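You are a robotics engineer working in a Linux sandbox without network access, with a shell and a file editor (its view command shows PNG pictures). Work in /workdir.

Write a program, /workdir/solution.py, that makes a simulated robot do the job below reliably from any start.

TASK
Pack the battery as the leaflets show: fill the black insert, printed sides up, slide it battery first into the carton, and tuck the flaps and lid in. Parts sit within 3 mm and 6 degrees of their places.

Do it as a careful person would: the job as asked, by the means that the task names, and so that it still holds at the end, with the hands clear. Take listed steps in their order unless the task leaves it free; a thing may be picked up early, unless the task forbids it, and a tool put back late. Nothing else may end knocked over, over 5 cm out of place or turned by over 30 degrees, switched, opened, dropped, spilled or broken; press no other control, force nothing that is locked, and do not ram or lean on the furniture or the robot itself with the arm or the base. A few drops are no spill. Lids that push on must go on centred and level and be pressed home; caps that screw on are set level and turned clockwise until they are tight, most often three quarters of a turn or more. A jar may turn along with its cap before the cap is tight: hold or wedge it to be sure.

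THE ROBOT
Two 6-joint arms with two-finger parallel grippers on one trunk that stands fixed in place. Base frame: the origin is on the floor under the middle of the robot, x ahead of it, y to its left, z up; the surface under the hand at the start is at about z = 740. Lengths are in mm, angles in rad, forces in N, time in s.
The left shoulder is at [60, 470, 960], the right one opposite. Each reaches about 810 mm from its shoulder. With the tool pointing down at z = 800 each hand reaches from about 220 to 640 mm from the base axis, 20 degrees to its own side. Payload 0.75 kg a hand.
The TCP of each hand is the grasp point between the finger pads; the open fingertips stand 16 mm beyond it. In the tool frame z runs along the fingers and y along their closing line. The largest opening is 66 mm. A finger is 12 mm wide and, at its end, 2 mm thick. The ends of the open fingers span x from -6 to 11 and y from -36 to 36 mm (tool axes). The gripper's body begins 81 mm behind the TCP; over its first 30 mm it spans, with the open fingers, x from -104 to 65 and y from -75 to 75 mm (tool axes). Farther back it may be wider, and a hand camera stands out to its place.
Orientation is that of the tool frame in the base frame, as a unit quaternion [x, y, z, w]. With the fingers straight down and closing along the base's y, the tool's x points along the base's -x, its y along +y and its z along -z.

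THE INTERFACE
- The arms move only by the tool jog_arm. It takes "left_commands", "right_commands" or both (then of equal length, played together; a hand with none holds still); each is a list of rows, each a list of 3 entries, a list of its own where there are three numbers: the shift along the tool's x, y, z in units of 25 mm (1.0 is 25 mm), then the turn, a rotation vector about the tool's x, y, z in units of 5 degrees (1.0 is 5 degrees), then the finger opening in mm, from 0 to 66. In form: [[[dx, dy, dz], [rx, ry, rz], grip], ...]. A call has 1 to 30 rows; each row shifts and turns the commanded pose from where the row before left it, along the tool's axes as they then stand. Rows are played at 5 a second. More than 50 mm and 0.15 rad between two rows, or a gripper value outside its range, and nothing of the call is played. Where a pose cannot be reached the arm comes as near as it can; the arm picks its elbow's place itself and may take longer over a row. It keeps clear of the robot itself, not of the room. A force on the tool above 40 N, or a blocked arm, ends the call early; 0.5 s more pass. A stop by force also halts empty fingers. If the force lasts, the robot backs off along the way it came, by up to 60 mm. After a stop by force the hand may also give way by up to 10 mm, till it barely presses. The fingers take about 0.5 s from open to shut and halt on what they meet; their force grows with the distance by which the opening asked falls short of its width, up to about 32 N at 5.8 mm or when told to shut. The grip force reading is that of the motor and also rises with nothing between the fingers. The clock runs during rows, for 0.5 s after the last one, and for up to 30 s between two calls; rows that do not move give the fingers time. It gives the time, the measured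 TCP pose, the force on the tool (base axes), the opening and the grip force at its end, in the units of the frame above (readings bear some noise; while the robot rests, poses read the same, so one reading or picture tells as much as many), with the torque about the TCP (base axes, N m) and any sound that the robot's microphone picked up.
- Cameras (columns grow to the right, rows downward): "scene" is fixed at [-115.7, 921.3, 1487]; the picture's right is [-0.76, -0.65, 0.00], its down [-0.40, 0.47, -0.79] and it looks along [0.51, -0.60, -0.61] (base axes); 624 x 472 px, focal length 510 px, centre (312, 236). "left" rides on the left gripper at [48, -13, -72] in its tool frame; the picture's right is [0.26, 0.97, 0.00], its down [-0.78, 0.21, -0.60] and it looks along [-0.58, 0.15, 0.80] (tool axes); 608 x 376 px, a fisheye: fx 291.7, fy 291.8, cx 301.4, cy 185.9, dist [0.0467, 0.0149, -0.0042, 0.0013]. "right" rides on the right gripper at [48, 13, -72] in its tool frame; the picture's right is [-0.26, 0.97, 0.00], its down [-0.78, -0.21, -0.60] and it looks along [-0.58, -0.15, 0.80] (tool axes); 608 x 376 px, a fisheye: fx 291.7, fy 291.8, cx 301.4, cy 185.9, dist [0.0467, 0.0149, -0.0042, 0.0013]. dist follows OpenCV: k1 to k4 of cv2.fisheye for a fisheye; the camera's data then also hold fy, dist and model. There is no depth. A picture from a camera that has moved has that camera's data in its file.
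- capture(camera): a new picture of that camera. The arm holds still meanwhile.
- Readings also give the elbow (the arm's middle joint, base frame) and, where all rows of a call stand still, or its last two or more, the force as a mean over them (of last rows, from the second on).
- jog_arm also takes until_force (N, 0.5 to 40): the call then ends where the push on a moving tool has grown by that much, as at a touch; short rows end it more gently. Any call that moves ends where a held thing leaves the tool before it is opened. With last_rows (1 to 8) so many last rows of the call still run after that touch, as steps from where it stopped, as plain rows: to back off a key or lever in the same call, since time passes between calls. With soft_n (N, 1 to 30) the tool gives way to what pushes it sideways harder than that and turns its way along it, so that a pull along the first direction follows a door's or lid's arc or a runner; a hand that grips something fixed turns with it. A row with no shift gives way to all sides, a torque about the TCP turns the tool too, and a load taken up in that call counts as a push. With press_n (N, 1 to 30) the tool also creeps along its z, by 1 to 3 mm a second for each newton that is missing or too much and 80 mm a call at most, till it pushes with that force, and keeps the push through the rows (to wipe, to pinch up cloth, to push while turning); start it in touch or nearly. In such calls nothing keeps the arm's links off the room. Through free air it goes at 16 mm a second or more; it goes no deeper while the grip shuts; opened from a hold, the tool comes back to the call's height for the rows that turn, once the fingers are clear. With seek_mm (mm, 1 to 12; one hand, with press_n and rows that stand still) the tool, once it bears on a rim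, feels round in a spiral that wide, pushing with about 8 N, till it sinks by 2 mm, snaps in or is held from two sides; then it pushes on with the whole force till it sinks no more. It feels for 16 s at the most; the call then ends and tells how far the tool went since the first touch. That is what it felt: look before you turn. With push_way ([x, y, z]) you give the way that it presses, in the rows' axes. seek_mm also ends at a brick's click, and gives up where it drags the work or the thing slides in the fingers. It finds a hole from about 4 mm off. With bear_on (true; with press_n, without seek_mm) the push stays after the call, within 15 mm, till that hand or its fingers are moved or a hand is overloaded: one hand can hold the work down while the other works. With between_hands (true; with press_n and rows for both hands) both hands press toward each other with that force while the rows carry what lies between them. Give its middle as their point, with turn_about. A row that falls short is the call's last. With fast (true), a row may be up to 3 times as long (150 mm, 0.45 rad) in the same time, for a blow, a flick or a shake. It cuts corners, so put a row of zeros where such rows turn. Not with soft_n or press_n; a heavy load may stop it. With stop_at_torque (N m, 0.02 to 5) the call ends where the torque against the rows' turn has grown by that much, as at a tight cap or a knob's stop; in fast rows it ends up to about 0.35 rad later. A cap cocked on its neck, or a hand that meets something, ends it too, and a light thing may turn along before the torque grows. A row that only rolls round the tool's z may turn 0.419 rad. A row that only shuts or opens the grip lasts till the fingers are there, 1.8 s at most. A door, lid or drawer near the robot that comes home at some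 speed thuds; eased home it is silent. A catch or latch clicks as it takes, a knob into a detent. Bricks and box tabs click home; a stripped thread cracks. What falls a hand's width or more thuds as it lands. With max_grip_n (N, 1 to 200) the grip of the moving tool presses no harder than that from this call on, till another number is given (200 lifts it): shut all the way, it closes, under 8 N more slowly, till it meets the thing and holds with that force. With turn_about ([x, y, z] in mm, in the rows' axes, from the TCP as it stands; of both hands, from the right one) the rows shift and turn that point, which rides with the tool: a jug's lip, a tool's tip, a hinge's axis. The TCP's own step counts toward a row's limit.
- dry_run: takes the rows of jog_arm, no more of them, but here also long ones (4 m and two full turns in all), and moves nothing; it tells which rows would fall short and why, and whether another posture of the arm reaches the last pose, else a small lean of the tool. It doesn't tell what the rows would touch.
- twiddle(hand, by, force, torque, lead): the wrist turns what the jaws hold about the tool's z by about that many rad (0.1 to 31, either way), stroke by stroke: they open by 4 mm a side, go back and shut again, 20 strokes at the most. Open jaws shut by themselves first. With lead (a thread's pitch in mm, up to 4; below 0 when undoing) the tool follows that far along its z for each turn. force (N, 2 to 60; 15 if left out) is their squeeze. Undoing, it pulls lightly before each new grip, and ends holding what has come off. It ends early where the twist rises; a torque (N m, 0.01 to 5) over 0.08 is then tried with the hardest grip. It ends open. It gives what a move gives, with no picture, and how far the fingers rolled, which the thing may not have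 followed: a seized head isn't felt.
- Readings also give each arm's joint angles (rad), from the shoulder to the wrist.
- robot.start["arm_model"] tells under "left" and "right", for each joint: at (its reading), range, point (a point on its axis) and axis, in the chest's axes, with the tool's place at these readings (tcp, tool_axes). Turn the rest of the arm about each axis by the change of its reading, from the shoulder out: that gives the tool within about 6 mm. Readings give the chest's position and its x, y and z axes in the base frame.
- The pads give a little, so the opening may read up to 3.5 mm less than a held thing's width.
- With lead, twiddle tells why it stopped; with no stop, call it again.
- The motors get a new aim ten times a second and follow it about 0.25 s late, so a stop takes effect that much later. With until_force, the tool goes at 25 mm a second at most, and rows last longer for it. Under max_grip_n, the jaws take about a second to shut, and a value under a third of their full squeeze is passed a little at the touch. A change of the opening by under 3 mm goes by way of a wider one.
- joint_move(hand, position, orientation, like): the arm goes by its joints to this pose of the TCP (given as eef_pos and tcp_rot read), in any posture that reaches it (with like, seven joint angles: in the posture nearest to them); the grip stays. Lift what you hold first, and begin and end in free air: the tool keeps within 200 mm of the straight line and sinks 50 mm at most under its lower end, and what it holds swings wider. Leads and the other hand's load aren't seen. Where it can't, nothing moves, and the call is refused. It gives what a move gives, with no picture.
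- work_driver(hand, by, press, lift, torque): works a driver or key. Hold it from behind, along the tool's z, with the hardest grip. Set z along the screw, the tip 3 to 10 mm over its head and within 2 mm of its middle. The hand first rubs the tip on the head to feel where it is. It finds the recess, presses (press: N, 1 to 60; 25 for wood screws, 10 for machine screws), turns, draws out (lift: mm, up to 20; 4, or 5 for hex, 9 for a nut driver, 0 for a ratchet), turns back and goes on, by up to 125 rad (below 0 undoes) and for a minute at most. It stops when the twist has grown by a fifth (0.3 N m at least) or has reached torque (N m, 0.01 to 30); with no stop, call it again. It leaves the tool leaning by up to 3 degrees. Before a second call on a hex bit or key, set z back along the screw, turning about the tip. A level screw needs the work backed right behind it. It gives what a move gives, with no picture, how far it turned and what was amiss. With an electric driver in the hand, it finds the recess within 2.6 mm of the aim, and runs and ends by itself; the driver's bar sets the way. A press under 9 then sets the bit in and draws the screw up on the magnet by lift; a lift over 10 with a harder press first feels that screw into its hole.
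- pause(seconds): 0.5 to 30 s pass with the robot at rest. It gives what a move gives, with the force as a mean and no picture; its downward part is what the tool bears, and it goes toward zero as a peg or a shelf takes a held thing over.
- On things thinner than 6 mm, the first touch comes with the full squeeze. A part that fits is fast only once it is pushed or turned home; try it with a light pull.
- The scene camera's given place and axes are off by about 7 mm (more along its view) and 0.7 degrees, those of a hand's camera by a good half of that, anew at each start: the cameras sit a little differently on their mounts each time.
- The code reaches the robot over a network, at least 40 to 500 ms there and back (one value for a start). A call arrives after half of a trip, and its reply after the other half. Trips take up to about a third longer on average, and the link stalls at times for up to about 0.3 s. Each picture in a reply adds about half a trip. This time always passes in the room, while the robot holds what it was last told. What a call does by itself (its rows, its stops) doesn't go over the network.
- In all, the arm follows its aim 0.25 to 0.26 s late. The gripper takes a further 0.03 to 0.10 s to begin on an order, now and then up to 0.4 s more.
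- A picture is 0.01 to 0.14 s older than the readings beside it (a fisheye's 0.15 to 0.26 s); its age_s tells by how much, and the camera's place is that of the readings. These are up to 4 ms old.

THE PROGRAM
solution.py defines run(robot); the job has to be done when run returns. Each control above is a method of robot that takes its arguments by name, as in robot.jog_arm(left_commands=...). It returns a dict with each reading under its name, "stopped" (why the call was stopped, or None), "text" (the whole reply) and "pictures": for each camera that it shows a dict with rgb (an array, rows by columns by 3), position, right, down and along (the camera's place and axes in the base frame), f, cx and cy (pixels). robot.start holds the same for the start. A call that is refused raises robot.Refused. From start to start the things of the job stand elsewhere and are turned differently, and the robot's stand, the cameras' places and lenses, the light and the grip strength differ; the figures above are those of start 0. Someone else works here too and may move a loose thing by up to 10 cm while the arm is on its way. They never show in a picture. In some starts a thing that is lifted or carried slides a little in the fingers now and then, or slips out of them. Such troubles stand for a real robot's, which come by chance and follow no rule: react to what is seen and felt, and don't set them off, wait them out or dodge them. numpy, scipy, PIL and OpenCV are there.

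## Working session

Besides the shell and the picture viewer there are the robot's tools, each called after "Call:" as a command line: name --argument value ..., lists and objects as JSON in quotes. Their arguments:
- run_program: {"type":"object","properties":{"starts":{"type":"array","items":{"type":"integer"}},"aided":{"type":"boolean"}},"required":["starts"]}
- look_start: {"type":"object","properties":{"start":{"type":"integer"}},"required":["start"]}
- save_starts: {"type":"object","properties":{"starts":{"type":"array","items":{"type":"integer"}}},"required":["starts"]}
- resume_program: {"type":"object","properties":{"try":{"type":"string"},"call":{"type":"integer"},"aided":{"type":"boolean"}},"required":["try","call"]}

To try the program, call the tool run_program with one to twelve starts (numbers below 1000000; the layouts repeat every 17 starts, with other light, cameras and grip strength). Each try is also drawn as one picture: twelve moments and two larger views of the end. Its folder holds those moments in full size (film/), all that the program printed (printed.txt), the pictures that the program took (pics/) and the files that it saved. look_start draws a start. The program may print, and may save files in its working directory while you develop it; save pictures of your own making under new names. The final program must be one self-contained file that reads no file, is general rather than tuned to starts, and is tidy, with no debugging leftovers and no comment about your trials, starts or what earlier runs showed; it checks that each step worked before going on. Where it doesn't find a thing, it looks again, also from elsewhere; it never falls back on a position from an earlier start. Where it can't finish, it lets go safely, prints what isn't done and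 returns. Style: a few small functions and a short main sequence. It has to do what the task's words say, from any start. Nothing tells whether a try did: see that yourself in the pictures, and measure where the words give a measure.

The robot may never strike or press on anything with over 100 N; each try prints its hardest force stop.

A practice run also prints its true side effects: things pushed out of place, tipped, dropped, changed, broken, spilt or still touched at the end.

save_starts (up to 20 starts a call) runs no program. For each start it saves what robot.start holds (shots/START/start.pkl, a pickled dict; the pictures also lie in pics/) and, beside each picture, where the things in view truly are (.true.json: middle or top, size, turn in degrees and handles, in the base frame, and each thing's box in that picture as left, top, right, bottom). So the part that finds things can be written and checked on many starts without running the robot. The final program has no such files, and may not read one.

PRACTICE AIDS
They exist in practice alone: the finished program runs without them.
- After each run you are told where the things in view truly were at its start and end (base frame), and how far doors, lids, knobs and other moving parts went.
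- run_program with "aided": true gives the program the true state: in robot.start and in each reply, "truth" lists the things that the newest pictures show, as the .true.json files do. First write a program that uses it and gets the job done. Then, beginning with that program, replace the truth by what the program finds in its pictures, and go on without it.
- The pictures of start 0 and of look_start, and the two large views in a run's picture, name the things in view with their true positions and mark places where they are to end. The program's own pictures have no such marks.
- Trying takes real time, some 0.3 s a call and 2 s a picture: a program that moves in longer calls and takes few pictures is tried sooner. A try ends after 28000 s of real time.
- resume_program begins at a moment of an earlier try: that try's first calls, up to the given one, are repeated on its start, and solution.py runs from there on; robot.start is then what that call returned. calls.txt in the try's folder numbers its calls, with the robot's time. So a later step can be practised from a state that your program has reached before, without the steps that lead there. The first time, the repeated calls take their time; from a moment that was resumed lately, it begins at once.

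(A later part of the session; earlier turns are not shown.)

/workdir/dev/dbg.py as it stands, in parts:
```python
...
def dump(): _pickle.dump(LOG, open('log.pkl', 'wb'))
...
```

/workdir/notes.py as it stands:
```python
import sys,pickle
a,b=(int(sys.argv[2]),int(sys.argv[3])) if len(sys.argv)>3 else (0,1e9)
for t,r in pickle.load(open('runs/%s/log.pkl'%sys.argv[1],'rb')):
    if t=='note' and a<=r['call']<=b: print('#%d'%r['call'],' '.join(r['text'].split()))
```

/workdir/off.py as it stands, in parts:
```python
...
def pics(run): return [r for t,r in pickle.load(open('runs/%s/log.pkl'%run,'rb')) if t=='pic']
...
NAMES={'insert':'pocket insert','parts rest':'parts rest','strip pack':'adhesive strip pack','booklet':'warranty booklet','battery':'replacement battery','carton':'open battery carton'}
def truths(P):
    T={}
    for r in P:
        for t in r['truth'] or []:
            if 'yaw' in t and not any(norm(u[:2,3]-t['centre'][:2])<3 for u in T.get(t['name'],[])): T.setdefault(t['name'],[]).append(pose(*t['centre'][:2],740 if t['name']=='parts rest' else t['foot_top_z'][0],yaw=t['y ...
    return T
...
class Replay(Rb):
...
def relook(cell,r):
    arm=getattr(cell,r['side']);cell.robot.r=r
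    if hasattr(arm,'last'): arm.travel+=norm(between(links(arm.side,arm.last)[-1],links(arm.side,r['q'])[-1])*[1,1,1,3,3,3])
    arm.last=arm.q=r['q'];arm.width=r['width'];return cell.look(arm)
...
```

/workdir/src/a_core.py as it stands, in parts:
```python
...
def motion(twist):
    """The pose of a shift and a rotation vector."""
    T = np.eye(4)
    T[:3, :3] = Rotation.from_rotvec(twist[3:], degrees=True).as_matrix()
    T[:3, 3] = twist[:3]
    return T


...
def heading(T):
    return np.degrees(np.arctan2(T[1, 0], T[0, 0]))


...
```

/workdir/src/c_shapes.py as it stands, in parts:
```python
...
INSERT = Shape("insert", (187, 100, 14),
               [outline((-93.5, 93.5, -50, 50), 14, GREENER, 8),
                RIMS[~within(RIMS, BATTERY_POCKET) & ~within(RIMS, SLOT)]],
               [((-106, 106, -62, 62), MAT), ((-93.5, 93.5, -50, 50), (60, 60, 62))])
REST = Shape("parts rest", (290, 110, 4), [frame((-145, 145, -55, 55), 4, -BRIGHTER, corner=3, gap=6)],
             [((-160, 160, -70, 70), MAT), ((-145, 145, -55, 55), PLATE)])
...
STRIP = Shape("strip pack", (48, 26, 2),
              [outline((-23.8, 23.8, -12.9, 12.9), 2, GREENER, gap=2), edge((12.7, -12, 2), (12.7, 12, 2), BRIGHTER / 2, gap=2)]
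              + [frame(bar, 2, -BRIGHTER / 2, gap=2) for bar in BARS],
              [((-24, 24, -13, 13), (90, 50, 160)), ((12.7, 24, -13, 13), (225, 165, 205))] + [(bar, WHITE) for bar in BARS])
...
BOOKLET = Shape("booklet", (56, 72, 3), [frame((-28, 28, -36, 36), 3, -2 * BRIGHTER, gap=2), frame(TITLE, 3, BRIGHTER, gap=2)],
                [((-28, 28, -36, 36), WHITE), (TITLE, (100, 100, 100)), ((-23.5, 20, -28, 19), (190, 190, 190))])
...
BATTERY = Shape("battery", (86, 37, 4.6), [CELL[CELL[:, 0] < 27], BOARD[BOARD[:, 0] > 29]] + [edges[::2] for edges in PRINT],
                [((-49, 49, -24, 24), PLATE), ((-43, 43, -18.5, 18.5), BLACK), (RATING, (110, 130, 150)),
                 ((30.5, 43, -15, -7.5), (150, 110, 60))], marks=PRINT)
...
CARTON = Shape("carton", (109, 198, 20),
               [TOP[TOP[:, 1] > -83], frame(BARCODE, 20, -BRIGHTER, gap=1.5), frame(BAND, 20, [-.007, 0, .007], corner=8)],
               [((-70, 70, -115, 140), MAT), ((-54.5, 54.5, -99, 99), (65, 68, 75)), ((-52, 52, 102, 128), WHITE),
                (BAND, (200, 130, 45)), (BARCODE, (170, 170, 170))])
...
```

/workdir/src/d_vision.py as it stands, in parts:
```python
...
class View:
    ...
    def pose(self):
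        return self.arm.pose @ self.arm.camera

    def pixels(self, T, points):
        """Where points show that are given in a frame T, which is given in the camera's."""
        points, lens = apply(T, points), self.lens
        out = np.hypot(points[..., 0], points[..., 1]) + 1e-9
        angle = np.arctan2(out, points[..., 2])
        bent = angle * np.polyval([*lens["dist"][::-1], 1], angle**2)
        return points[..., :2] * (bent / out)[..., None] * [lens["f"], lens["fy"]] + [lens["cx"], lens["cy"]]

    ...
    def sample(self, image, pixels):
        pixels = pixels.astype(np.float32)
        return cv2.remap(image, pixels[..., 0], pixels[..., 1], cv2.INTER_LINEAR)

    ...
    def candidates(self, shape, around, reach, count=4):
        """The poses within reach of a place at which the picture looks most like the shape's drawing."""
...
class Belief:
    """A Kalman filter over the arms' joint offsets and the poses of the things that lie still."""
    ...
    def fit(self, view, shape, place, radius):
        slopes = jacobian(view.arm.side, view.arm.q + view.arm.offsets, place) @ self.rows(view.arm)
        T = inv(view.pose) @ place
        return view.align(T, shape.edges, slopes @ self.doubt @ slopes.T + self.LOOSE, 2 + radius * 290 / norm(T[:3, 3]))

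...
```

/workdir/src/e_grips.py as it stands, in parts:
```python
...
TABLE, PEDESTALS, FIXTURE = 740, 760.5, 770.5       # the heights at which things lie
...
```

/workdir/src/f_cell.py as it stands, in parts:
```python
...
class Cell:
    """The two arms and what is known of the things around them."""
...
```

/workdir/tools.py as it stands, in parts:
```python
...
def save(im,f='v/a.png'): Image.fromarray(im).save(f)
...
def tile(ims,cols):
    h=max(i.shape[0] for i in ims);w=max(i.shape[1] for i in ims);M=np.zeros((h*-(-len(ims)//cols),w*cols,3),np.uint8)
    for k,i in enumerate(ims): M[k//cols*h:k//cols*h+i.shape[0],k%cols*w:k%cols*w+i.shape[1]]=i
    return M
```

Call:
run_program --starts '[0,1,2,3,4,11,13,15]' --aided true

```text
start 0: the program ran to its end; ended at 33 s after 16 calls; force stops 0; side effects: none; picture: runs/019_start0/film.png
truly, at the start (base frame, mm): pocket insert middle [276.0, 124.0, 747.0], turned 93.0 degrees; replacement battery middle [417.0, 294.0, 762.0], turned -81.0 degrees; warranty booklet middle [446.0, 107.0, 761.0], turned -81.0 degrees; adhesive strip pack middle [403.0, 191.0, 761.0], turned -81.0 degrees; adhesive strip pack middle [462.0, 200.0, 761.0], turned -81.0 degrees; open battery carton middle [370.0, 490.0, 780.0], turned 180.0 degrees; dust flap middle [425.0, 382.0, 781.0], turned to 105.0 degrees (shut 0.0, open 150.0); tuck tongue middle [369.0, 366.0, 768.0], turned to 80.0 degrees (shut -20.0, open 90.0); carton lid middle [369.0, 381.0, 769.0], turned to 100.0 degrees (shut 0.0, open 175.0); parts rest middle [431.0, 205.0, 750.0], turned -81.0 degrees; leaflet middle [670.0, 57.0, 873.0], turned -90.0 degrees; white cell nest middle [525.0, -288.0, 746.0], turned -90.0 degrees
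truly, at the end (base frame, mm): pocket insert middle [276.0, 124.0, 747.0], turned 93.0 degrees; replacement battery middle [417.0, 294.0, 762.0], turned -81.0 degrees; warranty booklet middle [446.0, 107.0, 761.0], turned -81.0 degrees; adhesive strip pack middle [403.0, 191.0, 761.0], turned -81.0 degrees; adhesive strip pack middle [462.0, 200.0, 761.0], turned -81.0 degrees; open battery carton middle [370.0, 490.0, 780.0], turned 180.0 degrees; parts rest middle [431.0, 205.0, 750.0], turned -81.0 degrees; tuck tongue middle [369.0, 366.0, 768.0], turned to 80.0 degrees (shut -20.0, open 90.0); carton lid middle [369.0, 381.0, 769.0], turned to 100.0 degrees (shut 0.0, open 175.0); dust flap middle [313.0, 383.0, 781.0], turned to 105.0 degrees (shut 0.0, open 150.0); leaflet middle [670.0, 57.0, 873.0], turned -90.0 degrees; yellow cell nest middle [525.0, -458.0, 746.0], turned -90.0 degrees; blue cell nest middle [525.0, -373.0, 746.0], turned -90.0 degrees; white cell nest middle [525.0, -288.0, 746.0], turned -90.0 degrees; long sample battery middle [675.0, -453.0, 762.0], turned 0.0 degrees; short sample battery middle [675.0, -375.0, 762.0], turned 0.0 degrees
truly, parts that move: dust flap turns from 0 (shut) to 150 (open) degrees: 105 at the start, 105 to 105 on the way, 105 at the end; tuck tongue turns from -20 (shut) to 90 (open) degrees: 80 at the start, 80 to 80 on the way, 80 at the end; carton lid turns from 0 (shut) to 175 (open) degrees: 100 at the start, 100 to 100 on the way, 100 at the end; dust flap turns from 0 (shut) to 150 (open) degrees: 105 at the start, 105 to 105 on the way, 105 at the end; dust flap turns from 0 (shut) to 150 (open) degrees: 105 at the start, 105 to 105 on the way, 105 at the end
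checkpoint survey 16
carton [ 2. -3.] -1 insert [ 2. -2.] -1 parts  [-0. -3.] -1 strip  [ 0. -4.] -1 strip  [-0. -3.] -1 bookle [-1. -4.] -1 batter [ 1. -3.] -1

start 1: the program ran to its end; ended at 45 s after 22 calls; force stops 0; side effects: none; picture: runs/019_start1/film.png
truly, at the start (base frame, mm): pocket insert middle [335.0, 31.0, 747.0], turned -99.0 degrees; replacement battery middle [479.0, 58.0, 762.0], turned -88.0 degrees; warranty booklet middle [487.0, -132.0, 761.0], turned -88.0 degrees; adhesive strip pack middle [453.0, -43.0, 761.0], turned -88.0 degrees; open battery carton middle [370.0, 340.0, 780.0], turned 180.0 degrees; tuck tongue middle [370.0, 216.0, 768.0], turned to 80.0 degrees (shut -20.0, open 90.0); carton lid middle [370.0, 231.0, 769.0], turned to 100.0 degrees (shut 0.0, open 175.0); dust flap middle [426.0, 232.0, 781.0], turned to 105.0 degrees (shut 0.0, open 150.0); parts rest middle [483.0, -32.0, 750.0], turned -88.0 degrees; leaflet middle [675.0, -81.0, 873.0], turned -88.0 degrees; white cell nest middle [525.0, -438.0, 746.0], turned -90.0 degrees; blue cell nest middle [525.0, -523.0, 746.0], turned -90.0 degrees
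truly, at the end (base frame, mm): pocket insert middle [335.0, 31.0, 747.0], turned -99.0 degrees; replacement battery middle [479.0, 58.0, 762.0], turned -88.0 degrees; warranty booklet middle [487.0, -132.0, 761.0], turned -88.0 degrees; adhesive strip pack middle [453.0, -43.0, 761.0], turned -88.0 degrees; adhesive strip pack middle [513.0, -41.0, 761.0], turned -88.0 degrees; open battery carton middle [370.0, 340.0, 780.0], turned 180.0 degrees; parts rest middle [483.0, -32.0, 750.0], turned -88.0 degrees; leaflet middle [675.0, -81.0, 873.0], turned -88.0 degrees; white cell nest middle [525.0, -438.0, 746.0], turned -90.0 degrees; tuck tongue middle [370.0, 216.0, 768.0], turned to 80.0 degrees (shut -20.0, open 90.0); blue cell nest middle [525.0, -523.0, 746.0], turned -90.0 degrees; carton lid middle [370.0, 231.0, 769.0], turned to 100.0 degrees (shut 0.0, open 175.0); dust flap middle [314.0, 232.0, 781.0], turned to 105.0 degrees (shut 0.0, open 150.0); yellow cell nest middle [525.0, -608.0, 746.0], turned -90.0 degrees; slim sample battery middle [675.0, -447.0, 762.0], turned 0.0 degrees; short sample battery middle [675.0, -525.0, 762.0], turned 0.0 degrees
truly, parts that move: tuck tongue turns from -20 (shut) to 90 (open) degrees: 80 at the start, 80 to 80 on the way, 80 at the end; carton lid turns from 0 (shut) to 175 (open) degrees: 100 at the start, 100 to 100 on the way, 100 at the end; dust flap turns from 0 (shut) to 150 (open) degrees: 105 at the start, 105 to 105 on the way, 105 at the end; dust flap turns from 0 (shut) to 150 (open) degrees: 105 at the start, 105 to 105 on the way, 105 at the end; dust flap turns from 0 (shut) to 150 (open) degrees: 105 at the start, 105 to 105 on the way, 105 at the end
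checkpoint survey 22
carton [-12. -37.] 169 insert [ 9. 27.] -9 parts  [-28.  -8.] -9 strip  [-15.  -5.] -9 strip  [-6.  6.] -9 bookle [-30.   2.] -9 batter [10.  3.] -9

start 2: the program ran to its end; ended at 33 s after 16 calls; force stops 0; side effects: none; picture: runs/019_start2/film.png
truly, at the start (base frame, mm): pocket insert middle [345.0, -54.0, 747.0], turned 83.0 degrees; replacement battery middle [489.0, 77.0, 762.0], turned -93.0 degrees; warranty booklet middle [480.0, -113.0, 761.0], turned -93.0 degrees; adhesive strip pack middle [454.0, -22.0, 761.0], turned -93.0 degrees; adhesive strip pack middle [514.0, -25.0, 761.0], turned -93.0 degrees; open battery carton middle [370.0, 440.0, 780.0], turned 180.0 degrees; white cell nest middle [525.0, -338.0, 746.0], turned -90.0 degrees; blue cell nest middle [525.0, -423.0, 746.0], turned -90.0 degrees; parts rest middle [485.0, -13.0, 750.0], turned -93.0 degrees; tuck tongue middle [370.0, 316.0, 768.0], turned to 80.0 degrees (shut -20.0, open 90.0); carton lid middle [370.0, 331.0, 769.0], turned to 100.0 degrees (shut 0.0, open 175.0); dust flap middle [426.0, 332.0, 781.0], turned to 105.0 degrees (shut 0.0, open 150.0); slim sample battery middle [675.0, -347.0, 762.0], turned 0.0 degrees; yellow cell nest middle [525.0, -508.0, 746.0], turned -90.0 degrees; short sample battery middle [675.0, -425.0, 762.0], turned 0.0 degrees; cell rest middle [675.0, -425.0, 750.0], turned -90.0 degrees
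truly, at the end (base frame, mm): pocket insert middle [345.0, -54.0, 747.0], turned 83.0 degrees; replacement battery middle [489.0, 77.0, 762.0], turned -93.0 degrees; warranty booklet middle [480.0, -113.0, 761.0], turned -93.0 degrees; adhesive strip pack middle [454.0, -22.0, 761.0], turned -93.0 degrees; adhesive strip pack middle [514.0, -25.0, 761.0], turned -93.0 degrees; open battery carton middle [370.0, 440.0, 780.0], turned 180.0 degrees; parts rest middle [485.0, -13.0, 750.0], turned -93.0 degrees; leaflet middle [721.0, 26.0, 873.0], turned -90.0 degrees; blue cell nest middle [525.0, -423.0, 746.0], turned -90.0 degrees; yellow cell nest middle [525.0, -508.0, 746.0], turned -90.0 degrees; white cell nest middle [525.0, -338.0, 746.0], turned -90.0 degrees; tuck tongue middle [370.0, 316.0, 768.0], turned to 80.0 degrees (shut -20.0, open 90.0); carton lid middle [370.0, 331.0, 769.0], turned to 100.0 degrees (shut 0.0, open 175.0); dust flap middle [314.0, 332.0, 781.0], turned to 105.0 degrees (shut 0.0, open 150.0); short sample battery middle [675.0, -425.0, 762.0], turned 0.0 degrees; long sample battery middle [675.0, -503.0, 762.0], turned 0.0 degrees
truly, parts that move: tuck tongue turns from -20 (shut) to 90 (open) degrees: 80 at the start, 80 to 80 on the way, 80 at the end; carton lid turns from 0 (shut) to 175 (open) degrees: 100 at the start, 100 to 100 on the way, 100 at the end; dust flap turns from 0 (shut) to 150 (open) degrees: 105 at the start, 105 to 105 on the way, 105 at the end; dust flap turns from 0 (shut) to 150 (open) degrees: 105 at the start, 105 to 105 on the way, 105 at the end; dust flap turns from 0 (shut) to 150 (open) degrees: 105 at the start, 105 to 105 on the way, 105 at the end
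checkpoint survey 16
carton [0. 1.] 0 insert [ 3. -0.] 0 parts  [ 2. -0.] 1 strip  [2. 1.] 0 strip  [3. 0.] 0 bookle [2. 0.] 1 batter [ 2. -1.] 0

start 3: the program ran to its end; ended at 68 s after 32 calls; force stops 0; side effects: none; picture: runs/019_start3/film.png
truly, at the start (base frame, mm): pocket insert middle [255.0, 60.0, 747.0], turned -95.0 degrees; replacement battery middle [392.0, 47.0, 762.0], turned -79.0 degrees; warranty booklet middle [430.0, -139.0, 761.0], turned -79.0 degrees; adhesive strip pack middle [383.0, -57.0, 761.0], turned -79.0 degrees; adhesive strip pack middle [441.0, -45.0, 761.0], turned -79.0 degrees; open battery carton middle [320.0, 340.0, 780.0], turned 180.0 degrees; dust flap middle [376.0, 232.0, 781.0], turned to 105.0 degrees (shut 0.0, open 150.0); tuck tongue middle [320.0, 216.0, 768.0], turned to 80.0 degrees (shut -20.0, open 90.0); dust flap middle [264.0, 232.0, 781.0], turned to 105.0 degrees (shut 0.0, open 150.0); carton lid middle [320.0, 231.0, 769.0], turned to 100.0 degrees (shut 0.0, open 175.0); parts rest middle [410.0, -41.0, 750.0], turned -79.0 degrees; leaflet middle [672.0, -73.0, 873.0], turned -90.0 degrees; white cell nest middle [475.0, -438.0, 746.0], turned -90.0 degrees; leaflet middle [655.0, 375.0, 873.0], turned -82.0 degrees; slim sample battery middle [625.0, -447.0, 762.0], turned 0.0 degrees; blue cell nest middle [475.0, -523.0, 746.0], turned -90.0 degrees
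truly, at the end (base frame, mm): pocket insert middle [255.0, 60.0, 747.0], turned -95.0 degrees; replacement battery middle [392.0, 47.0, 762.0], turned -79.0 degrees; warranty booklet middle [430.0, -139.0, 761.0], turned -79.0 degrees; adhesive strip pack middle [383.0, -57.0, 761.0], turned -79.0 degrees; adhesive strip pack middle [441.0, -45.0, 761.0], turned -79.0 degrees; open battery carton middle [320.0, 340.0, 780.0], turned 180.0 degrees; parts rest middle [410.0, -41.0, 750.0], turned -79.0 degrees; leaflet middle [672.0, -73.0, 873.0], turned -90.0 degrees; white cell nest middle [475.0, -438.0, 746.0], turned -90.0 degrees; blue cell nest middle [475.0, -523.0, 746.0], turned -90.0 degrees; tuck tongue middle [320.0, 216.0, 768.0], turned to 80.0 degrees (shut -20.0, open 90.0); carton lid middle [320.0, 231.0, 769.0], turned to 100.0 degrees (shut 0.0, open 175.0); dust flap middle [264.0, 232.0, 781.0], turned to 105.0 degrees (shut 0.0, open 150.0); yellow cell nest middle [475.0, -608.0, 746.0], turned -90.0 degrees; slim sample battery middle [625.0, -447.0, 762.0], turned 0.0 degrees; short sample battery middle [625.0, -525.0, 762.0], turned 0.0 degrees
truly, parts that move: dust flap turns from 0 (shut) to 150 (open) degrees: 105 at the start, 105 to 105 on the way, 105 at the end; tuck tongue turns from -20 (shut) to 90 (open) degrees: 80 at the start, 80 to 80 on the way, 80 at the end; dust flap turns from 0 (shut) to 150 (open) degrees: 105 at the start, 105 to 105 on the way, 105 at the end; carton lid turns from 0 (shut) to 175 (open) degrees: 100 at the start, 100 to 100 on the way, 100 at the end; dust flap turns from 0 (shut) to 150 (open) degrees: 105 at the start, 105 to 105 on the way, 105 at the end
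checkpoint survey 32
carton [-6. -3.] -1 insert [-3. -1.] -1 parts  [-8. -3.] -1 strip  [-8. -3.] -1 strip  [-9. -2.] -1 bookle [-10.  -3.] -1 batter [-7. -2.] -1

start 4: the program crashed; ended at 50 s after 22 calls; force stops 0; side effects: none; picture: runs/019_start4/film.png
truly, at the start (base frame, mm): pocket insert middle [242.0, 241.0, 747.0], turned -99.0 degrees; replacement battery middle [450.0, 200.0, 762.0], turned -91.0 degrees; warranty booklet middle [447.0, 10.0, 761.0], turned -91.0 degrees; adhesive strip pack middle [419.0, 101.0, 761.0], turned -91.0 degrees; adhesive strip pack middle [479.0, 100.0, 761.0], turned -91.0 degrees; open battery carton middle [320.0, 490.0, 780.0], turned 180.0 degrees; dust flap middle [376.0, 382.0, 781.0], turned to 105.0 degrees (shut 0.0, open 150.0); carton lid middle [320.0, 381.0, 769.0], turned to 100.0 degrees (shut 0.0, open 175.0); dust flap middle [264.0, 382.0, 781.0], turned to 105.0 degrees (shut 0.0, open 150.0); tuck tongue middle [320.0, 366.0, 768.0], turned to 80.0 degrees (shut -20.0, open 90.0); parts rest middle [449.0, 110.0, 750.0], turned -91.0 degrees; leaflet middle [675.0, 69.0, 873.0], turned -90.0 degrees; white cell nest middle [475.0, -288.0, 746.0], turned -90.0 degrees; leaflet middle [673.0, 528.0, 873.0], turned -101.0 degrees; blue cell nest middle [475.0, -373.0, 746.0], turned -90.0 degrees; slim sample battery middle [625.0, -297.0, 762.0], turned 0.0 degrees
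truly, at the end (base frame, mm): pocket insert middle [242.0, 241.0, 747.0], turned -99.0 degrees; replacement battery middle [450.0, 200.0, 762.0], turned -91.0 degrees; warranty booklet middle [447.0, 10.0, 761.0], turned -91.0 degrees; adhesive strip pack middle [419.0, 101.0, 761.0], turned -91.0 degrees; adhesive strip pack middle [479.0, 100.0, 761.0], turned -91.0 degrees; open battery carton middle [320.0, 490.0, 780.0], turned 180.0 degrees; dust flap middle [376.0, 382.0, 781.0], turned to 105.0 degrees (shut 0.0, open 150.0); leaflet middle [673.0, 528.0, 873.0], turned -101.0 degrees; carton lid middle [320.0, 381.0, 769.0], turned to 100.0 degrees (shut 0.0, open 175.0); tuck tongue middle [320.0, 366.0, 768.0], turned to 80.0 degrees (shut -20.0, open 90.0); dust flap middle [264.0, 382.0, 781.0], turned to 105.0 degrees (shut 0.0, open 150.0); yellow cell nest middle [475.0, -458.0, 746.0], turned -90.0 degrees; blue cell nest middle [475.0, -373.0, 746.0], turned -90.0 degrees; white cell nest middle [475.0, -288.0, 746.0], turned -90.0 degrees; long sample battery middle [625.0, -453.0, 762.0], turned 0.0 degrees; short sample battery middle [625.0, -375.0, 762.0], turned 0.0 degrees
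truly, parts that move: dust flap turns from 0 (shut) to 150 (open) degrees: 105 at the start, 105 to 105 on the way, 105 at the end; carton lid turns from 0 (shut) to 175 (open) degrees: 100 at the start, 100 to 100 on the way, 100 at the end; dust flap turns from 0 (shut) to 150 (open) degrees: 105 at the start, 105 to 105 on the way, 105 at the end; tuck tongue turns from -20 (shut) to 90 (open) degrees: 80 at the start, 80 to 80 on the way, 80 at the end; dust flap turns from 0 (shut) to 150 (open) degrees: 105 at the start, 105 to 105 on the way, 105 at the end
Traceback (most recent call last):
  File "solution.py", line 849, in run
    try: f(Spy(robot))
         ~^^^^^^^^^^^^
  File "solution.py", line 899, in run
    parts = survey(cell); checkpoint('survey', cell, parts)
  File "solution.py", line 699, in survey
    cell.search(cell.insert)
    ~~~~~~~~~~~^^^^^^^^^^^^^
  File "solution.py", line 605, in search
    raise Trouble("the %s was not found" % thing.shape.name)
<run_path>.Trouble: the insert was not found

start 11: the program ran to its end; ended at 50 s after 25 calls; force stops 0; side effects: none; picture: runs/019_start11/film.png
truly, at the start (base frame, mm): pocket insert middle [389.0, -64.0, 747.0], turned 91.0 degrees; replacement battery middle [568.0, 184.0, 762.0], turned -96.0 degrees; warranty booklet middle [548.0, -5.0, 761.0], turned -96.0 degrees; adhesive strip pack middle [528.0, 88.0, 761.0], turned -96.0 degrees; adhesive strip pack middle [587.0, 81.0, 761.0], turned -96.0 degrees; open battery carton middle [470.0, 390.0, 780.0], turned 180.0 degrees; dust flap middle [414.0, 282.0, 781.0], turned to 105.0 degrees (shut 0.0, open 150.0); tuck tongue middle [470.0, 266.0, 768.0], turned to 80.0 degrees (shut -20.0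, open 90.0); carton lid middle [470.0, 281.0, 769.0], turned to 100.0 degrees (shut 0.0, open 175.0); dust flap middle [526.0, 282.0, 781.0], turned to 105.0 degrees (shut 0.0, open 150.0); parts rest middle [559.0, 94.0, 750.0], turned -96.0 degrees
truly, at the end (base frame, mm): pocket insert middle [389.0, -64.0, 747.0], turned 91.0 degrees; replacement battery middle [568.0, 184.0, 762.0], turned -96.0 degrees; warranty booklet middle [548.0, -5.0, 761.0], turned -96.0 degrees; adhesive strip pack middle [528.0, 88.0, 761.0], turned -96.0 degrees; adhesive strip pack middle [587.0, 81.0, 761.0], turned -96.0 degrees; open battery carton middle [470.0, 390.0, 780.0], turned 180.0 degrees; parts rest middle [559.0, 94.0, 750.0], turned -96.0 degrees; tuck tongue middle [470.0, 266.0, 768.0], turned to 80.0 degrees (shut -20.0, open 90.0); carton lid middle [470.0, 281.0, 769.0], turned to 100.0 degrees (shut 0.0, open 175.0); dust flap middle [414.0, 282.0, 781.0], turned to 105.0 degrees (shut 0.0, open 150.0); leaflet middle [784.0, -31.0, 873.0], turned -89.0 degrees; white cell nest middle [625.0, -388.0, 746.0], turned -90.0 degrees; blue cell nest middle [625.0, -473.0, 746.0], turned -90.0 degrees; yellow cell nest middle [625.0, -558.0, 746.0], turned -90.0 degrees; leaflet middle [800.0, 417.0, 873.0], turned -91.0 degrees
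truly, parts that move: dust flap turns from 0 (shut) to 150 (open) degrees: 105 at the start, 105 to 105 on the way, 105 at the end; tuck tongue turns from -20 (shut) to 90 (open) degrees: 80 at the start, 80 to 80 on the way, 80 at the end; carton lid turns from 0 (shut) to 175 (open) degrees: 100 at the start, 100 to 100 on the way, 100 at the end; dust flap turns from 0 (shut) to 150 (open) degrees: 105 at the start, 105 to 105 on the way, 105 at the end; dust flap turns from 0 (shut) to 150 (open) degrees: 105 at the start, 105 to 105 on the way, 105 at the end
checkpoint survey 25
carton [ 6. -4.] -3 insert [4. 3.] -3 parts  [ 9. -5.] -3 strip  [ 9. -6.] -2 strip  [ 9. -4.] -3 bookle [ 5. -5.] -3 batter [13. -6.] -3

start 13: the program crashed; ended at 56 s after 22 calls; force stops 0; side effects: none; picture: runs/019_start13/film.png
truly, at the start (base frame, mm): pocket insert middle [227.0, 86.0, 747.0], turned -74.0 degrees; replacement battery middle [412.0, 129.0, 762.0], turned -99.0 degrees; warranty booklet middle [383.0, -59.0, 761.0], turned -99.0 degrees; adhesive strip pack middle [367.0, 34.0, 761.0], turned -99.0 degrees; adhesive strip pack middle [427.0, 25.0, 761.0], turned -99.0 degrees; open battery carton middle [320.0, 440.0, 780.0], turned 180.0 degrees; dust flap middle [376.0, 332.0, 781.0], turned to 105.0 degrees (shut 0.0, open 150.0); tuck tongue middle [320.0, 316.0, 768.0], turned to 80.0 degrees (shut -20.0, open 90.0); carton lid middle [320.0, 331.0, 769.0], turned to 100.0 degrees (shut 0.0, open 175.0); dust flap middle [264.0, 332.0, 781.0], turned to 105.0 degrees (shut 0.0, open 150.0); parts rest middle [399.0, 40.0, 750.0], turned -99.0 degrees; leaflet middle [649.0, 14.0, 873.0], turned -92.0 degrees; white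 cell nest middle [475.0, -338.0, 746.0], turned -90.0 degrees; leaflet middle [653.0, 476.0, 873.0], turned -88.0 degrees
truly, at the end (base frame, mm): pocket insert middle [227.0, 86.0, 747.0], turned -74.0 degrees; replacement battery middle [412.0, 129.0, 762.0], turned -99.0 degrees; warranty booklet middle [383.0, -59.0, 761.0], turned -99.0 degrees; adhesive strip pack middle [367.0, 34.0, 761.0], turned -99.0 degrees; adhesive strip pack middle [427.0, 25.0, 761.0], turned -99.0 degrees; open battery carton middle [320.0, 440.0, 780.0], turned 180.0 degrees; leaflet middle [653.0, 476.0, 873.0], turned -88.0 degrees; dust flap middle [376.0, 332.0, 781.0], turned to 105.0 degrees (shut 0.0, open 150.0); carton lid middle [320.0, 331.0, 769.0], turned to 100.0 degrees (shut 0.0, open 175.0); tuck tongue middle [320.0, 316.0, 768.0], turned to 80.0 degrees (shut -20.0, open 90.0); blue cell nest middle [475.0, -423.0, 746.0], turned -90.0 degrees; yellow cell nest middle [475.0, -508.0, 746.0], turned -90.0 degrees; white cell nest middle [475.0, -338.0, 746.0], turned -90.0 degrees; dust flap middle [264.0, 332.0, 781.0], turned to 105.0 degrees (shut 0.0, open 150.0); short sample battery middle [625.0, -425.0, 762.0], turned 0.0 degrees; long sample battery middle [625.0, -503.0, 762.0], turned 0.0 degrees
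truly, parts that move: dust flap turns from 0 (shut) to 150 (open) degrees: 105 at the start, 105 to 105 on the way, 105 at the end; tuck tongue turns from -20 (shut) to 90 (open) degrees: 80 at the start, 80 to 80 on the way, 80 at the end; carton lid turns from 0 (shut) to 175 (open) degrees: 100 at the start, 100 to 100 on the way, 100 at the end; dust flap turns from 0 (shut) to 150 (open) degrees: 105 at the start, 105 to 105 on the way, 105 at the end; dust flap turns from 0 (shut) to 150 (open) degrees: 105 at the start, 105 to 105 on the way, 105 at the end
Traceback (most recent call last):
  File "solution.py", line 849, in run
    try: f(Spy(robot))
         ~^^^^^^^^^^^^
  File "solution.py", line 899, in run
    parts = survey(cell); checkpoint('survey', cell, parts)
  File "solution.py", line 699, in survey
    cell.search(cell.insert)
    ~~~~~~~~~~~^^^^^^^^^^^^^
  File "solution.py", line 605, in search
    raise Trouble("the %s was not found" % thing.shape.name)
<run_path>.Trouble: the insert was not found

start 15: the program ran to its end; ended at 36 s after 16 calls; force stops 0; side effects: none; picture: runs/019_start15/film.png
truly, at the start (base frame, mm): pocket insert middle [353.0, 66.0, 747.0], turned 75.0 degrees; replacement battery middle [530.0, 178.0, 762.0], turned -85.0 degrees; warranty booklet middle [547.0, -11.0, 761.0], turned -85.0 degrees; adhesive strip pack middle [509.0, 76.0, 761.0], turned -85.0 degrees; adhesive strip pack middle [569.0, 81.0, 761.0], turned -85.0 degrees; open battery carton middle [420.0, 490.0, 780.0], turned 180.0 degrees; dust flap middle [364.0, 382.0, 781.0], turned to 105.0 degrees (shut 0.0, open 150.0); tuck tongue middle [420.0, 366.0, 768.0], turned to 80.0 degrees (shut -20.0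, open 90.0); carton lid middle [420.0, 381.0, 769.0], turned to 100.0 degrees (shut 0.0, open 175.0); dust flap middle [476.0, 382.0, 781.0], turned to 105.0 degrees (shut 0.0, open 150.0); parts rest middle [538.0, 88.0, 750.0], turned -85.0 degrees; white cell nest middle [575.0, -288.0, 746.0], turned -90.0 degrees; blue cell nest middle [575.0, -373.0, 746.0], turned -90.0 degrees; leaflet middle [729.0, 72.0, 873.0], turned -88.0 degrees
truly, at the end (base frame, mm): pocket insert middle [353.0, 66.0, 747.0], turned 75.0 degrees; replacement battery middle [530.0, 178.0, 762.0], turned -85.0 degrees; warranty booklet middle [547.0, -11.0, 761.0], turned -85.0 degrees; adhesive strip pack middle [509.0, 76.0, 761.0], turned -85.0 degrees; adhesive strip pack middle [569.0, 81.0, 761.0], turned -85.0 degrees; open battery carton middle [420.0, 490.0, 780.0], turned 180.0 degrees; parts rest middle [538.0, 88.0, 750.0], turned -85.0 degrees; leaflet middle [729.0, 72.0, 873.0], turned -88.0 degrees; yellow cell nest middle [575.0, -458.0, 746.0], turned -90.0 degrees; blue cell nest middle [575.0, -373.0, 746.0], turned -90.0 degrees; white cell nest middle [575.0, -288.0, 746.0], turned -90.0 degrees; tuck tongue middle [420.0, 366.0, 768.0], turned to 80.0 degrees (shut -20.0, open 90.0); carton lid middle [420.0, 381.0, 769.0], turned to 100.0 degrees (shut 0.0, open 175.0); dust flap middle [364.0, 382.0, 781.0], turned to 105.0 degrees (shut 0.0, open 150.0); slim sample battery middle [725.0, -297.0, 762.0], turned 0.0 degrees
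truly, parts that move: dust flap turns from 0 (shut) to 150 (open) degrees: 105 at the start, 105 to 105 on the way, 105 at the end; tuck tongue turns from -20 (shut) to 90 (open) degrees: 80 at the start, 80 to 80 on the way, 80 at the end; carton lid turns from 0 (shut) to 175 (open) degrees: 100 at the start, 100 to 100 on the way, 100 at the end; dust flap turns from 0 (shut) to 150 (open) degrees: 105 at the start, 105 to 105 on the way, 105 at the end; dust flap turns from 0 (shut) to 150 (open) degrees: 105 at the start, 105 to 105 on the way, 105 at the end
checkpoint survey 16
carton [-6. -4.] 0 insert [-7. -7.] -1 parts  [   0. -105.] 0 strip  [-9. -8.] 0 strip  [-8. -8.] -1 bookle [-9. -9.] 0 batter [-7. -8.] 0
```

```bash
cd /workdir; cat > t14.py <<'E'
from off import *
ims=[]
for run,I in (('019_start1',(0,1)),('019_start4',(1,2)),('019_start13',(1,2)),('019_start15',(1,2))):
    P=pics(run)
    for i in I:
        im=(255*(P[i]['picture']['rgb']/255.)**.8).astype(np.uint8).copy();cv2.putText(im,'%s %d'%(run,i),(3,14),0,.5,(255,255,0));ims.append(im)
save(tile(ims,2))
E
python3 t14.py; python3 notes.py 019_start1 | head -20
```

```text
#6 track l carton True 117/167 [ 0.07 0.02 -10.25 1.35 1.26 0.02]
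#6 track l carton True 117/167 [-0.29 -0.64 -0.62 -0.19 1.19 0.02]
#8 track l carton False 0/41 [ 0. 0. 0. 0. -0. 0.]
#8 track l insert True 147/171 [ 0.01 -0.01 10.79 0.72 -1.9 -0. ]
#8 track l insert True 145/171 [ 0.05 0.13 0.25 -0.37 -0.31 0.01]
#10 track l carton False 23/86 [-6.95 -0.28 0.36 -0.02 0.12 -0.63]
#10 track l insert True 178/220 [-1.39 0.2 20.02 -4.24 -2.65 -1.39]
#10 track l parts rest True 72/72 [ 0.01 0. -2.42 -0.46 -0.22 -0.01]
#10 track l parts rest True 73/73 [-0.05 -0.03 -1.22 -0.2 -0.15 -0.04]
#12 track l insert True 188/196 [-17.49 26.52 -2.23 0.05 -0.2 2.18]
#12 track l parts rest False 27/128 [-13.53 -5.26 0.02 -0. 0.03 0.87]
#12 track l strip pack True 146/146 [-0.01 0. -0.79 -0.1 0.05 -0. ]
#12 track l strip pack True 146/146 [ 0.02 -0.01 -0.67 -0.08 0.04 0.01]
#14 track l insert True 179/193 [ 2.22 2.29 0.2 -0.06 0. 0.05]
#14 track l parts rest False 28/114 [-9.6 2.24 0.02 -0.01 0.01 1.3 ]
#16 track l carton False 0/51 [-0. -0. -0. -0. 0. 0.]
#16 track l insert True 164/177 [ 1.49 -7.2 -1.05 -0.14 0.08 0.11]
#16 track l parts rest False 27/95 [-10.08 5.04 -0.45 -0.05 0.07 -4.25]
#16 track l strip pack True 146/146 [-0. -0. -1.03 -0.15 0.1 -0.04]
#16 track l strip pack True 146/146 [ 0.13 0.11 -0.82 -0.11 0.08 0.04]
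```

View /workdir/v/a.png

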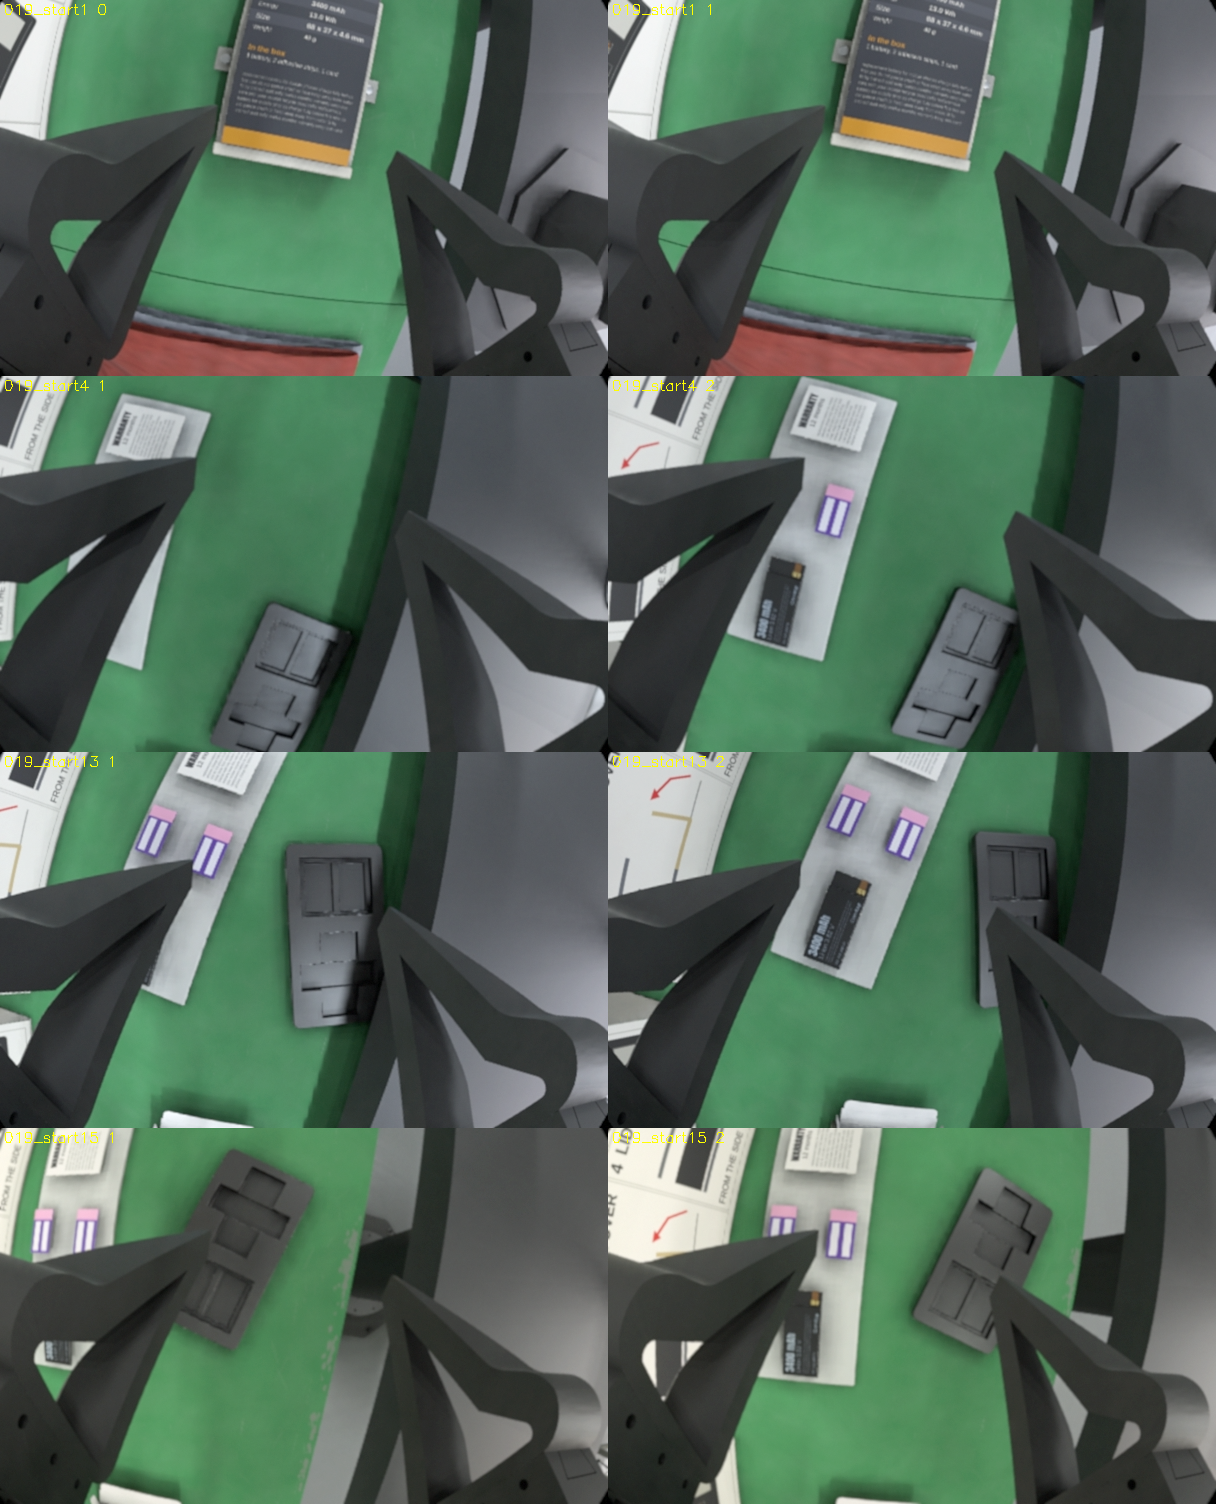

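```bash
cd /workdir; cat > t15.py <<'E'
# detection statistics over logged survey pictures
from off import *
import sys,time
from multiprocessing import Pool
def share(v,T,shape):
    g=np.array([(x,y,1) for x in np.linspace(-.5,.5,7) for y in np.linspace(-.5,.5,7)])*shape.size
    return v.sample(v.clear,v.pixels(T,g)[None]).mean()
def job(run):
    P=pics(run);TR=truths(P);out=[];c=Cell(Replay())
    for i,r in enumerate(P):
        if r['hand'][2,3]<900 or i>9: continue
        v=relook(c,r);c.belief=Belief([c.left,c.right])
        for shape,z in ((CARTON,FIXTURE),(INSERT,TABLE),(REST,TABLE),(STRIP,PEDESTALS),(BOOKLET,PEDESTALS),(BATTERY,PEDESTALS)):
            tr=TR.get(NAMES[shape.name],[])
            vis=max([share(v,inv(v.pose)@t,shape) for t in tr]+[0]);res=[]
            for place in v.candidates(shape,pose(*c.left.pose[:2,3],z),130+.6*shape.size.max()):
                tw,k,met,sh=c.belief.fit(v,shape,place,max(shape.size)/14);T=place@motion(tw)
                m=180 if shape is REST else 360
                good=any(norm((T-t)[:2,3])<35 and abs((heading(T)-heading(t)+m/2)%m-m/2)<15 for t in tr)
                res.append((good,met,sh,share(v,inv(v.pose)@T,shape),len(shape.edges)))
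            out.append((run,i,shape.name,vis,res))
    return out
if __name__=='__main__':
    runs=sorted(f[5:] for f in glob.glob('runs/019*'))+['018_start0']+sys.argv[1:]
    R=sum(Pool(2).map(job,runs),[]);pickle.dump(R,open('v/det.pkl','wb'))
    for name in NAMES:
        S=[r for r in R if r[2]==name]
        print(name,'TRUE vis>.65:',' '.join('%s:%d=%s'%(r[0][9:],r[1],max(['%d'%(100*x[1]/max(x[2],1)) for x in r[4] if x[0]]+['-1'],key=int)) for r in S if r[3]>.65 and max([x[1]/max(x[2],1) for x in r[4] if x[0]]+[0])<.85),'| n',sum(r[3]>.65 for r in S))
        F=sorted([(x[1]/max(x[2],1),x[3],r[0][9:],r[1]) for r in S for x in r[4] if not x[0] and x[3]>.65],reverse=True)[:6]
        print('   FALSE',' '.join('%.2f/%.2f(%s:%d)'%f for f in F))
E
time OMP_NUM_THREADS=1 python3 t15.py
```

```text
insert TRUE vis>.65: 0:1=76 0:3=-1 0:5=58 0:6=60 1:3=79 1:4=-1 1:5=-1 1:6=-1 1:7=-1 1:8=-1 1:9=-1 11:7=-1 11:8=-1 11:9=-1 13:1=-1 13:3=-1 13:4=-1 13:6=-1 2:2=-1 3:4=-1 3:5=-1 3:6=-1 3:7=-1 4:0=-1 4:1=-1 4:2=-1 4:4=-1 0:1=77 0:2=28 0:4=-1 0:5=-1 | n 42
   FALSE 0.76/0.67(11:5) 0.75/0.82(1:2) 0.74/0.96(0:3) 0.72/0.80(15:1) 0.72/0.78(2:5) 0.70/1.00(0:1)
parts rest TRUE vis>.65: 1:6=-1 | n 33
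   FALSE 0.86/0.71(3:8) 0.86/0.71(3:8) 0.82/0.73(0:4) 0.82/0.73(0:4) 0.82/0.73(0:6) 0.82/0.73(0:6)
strip pack TRUE vis>.65: 13:6=-1 15:1=-1 0:5=-1 | n 44
   FALSE 0.84/1.00(2:5) 0.82/1.00(2:5) 0.80/1.00(2:3) 0.80/0.86(13:1) 0.79/1.00(4:5) 0.79/1.00(3:8)
booklet TRUE vis>.65: 11:3=-1 15:1=-1 | n 36
   FALSE 0.81/0.86(0:4) 0.73/0.88(4:9) 0.71/0.76(3:7) 0.71/1.00(4:0) 0.70/0.90(4:2) 0.68/0.78(11:1)
battery TRUE vis>.65: 0:2=-1 13:5=54 15:4=82 15:5=83 15:6=83 3:8=-1 4:5=-1 0:6=-1 0:7=75 | n 41
   FALSE 0.88/0.65(0:0) 0.85/0.71(0:0) 0.79/1.00(11:8) 0.78/1.00(0:3) 0.78/1.00(2:5) 0.78/1.00(0:4)
carton TRUE vis>.65: 1:0=-1 1:1=-1 11:2=-1 3:0=-1 3:1=-1 3:2=-1 0:8=84 | n 20
   FALSE 0.49/1.00(0:8) 0.43/0.98(0:0) 0.42/0.86(11:3) 0.41/0.76(13:7) 0.39/0.96(0:9) 0.38/0.82(1:1)
real	3m9.279s
user	6m6.575s
sys	0m2.968s
```

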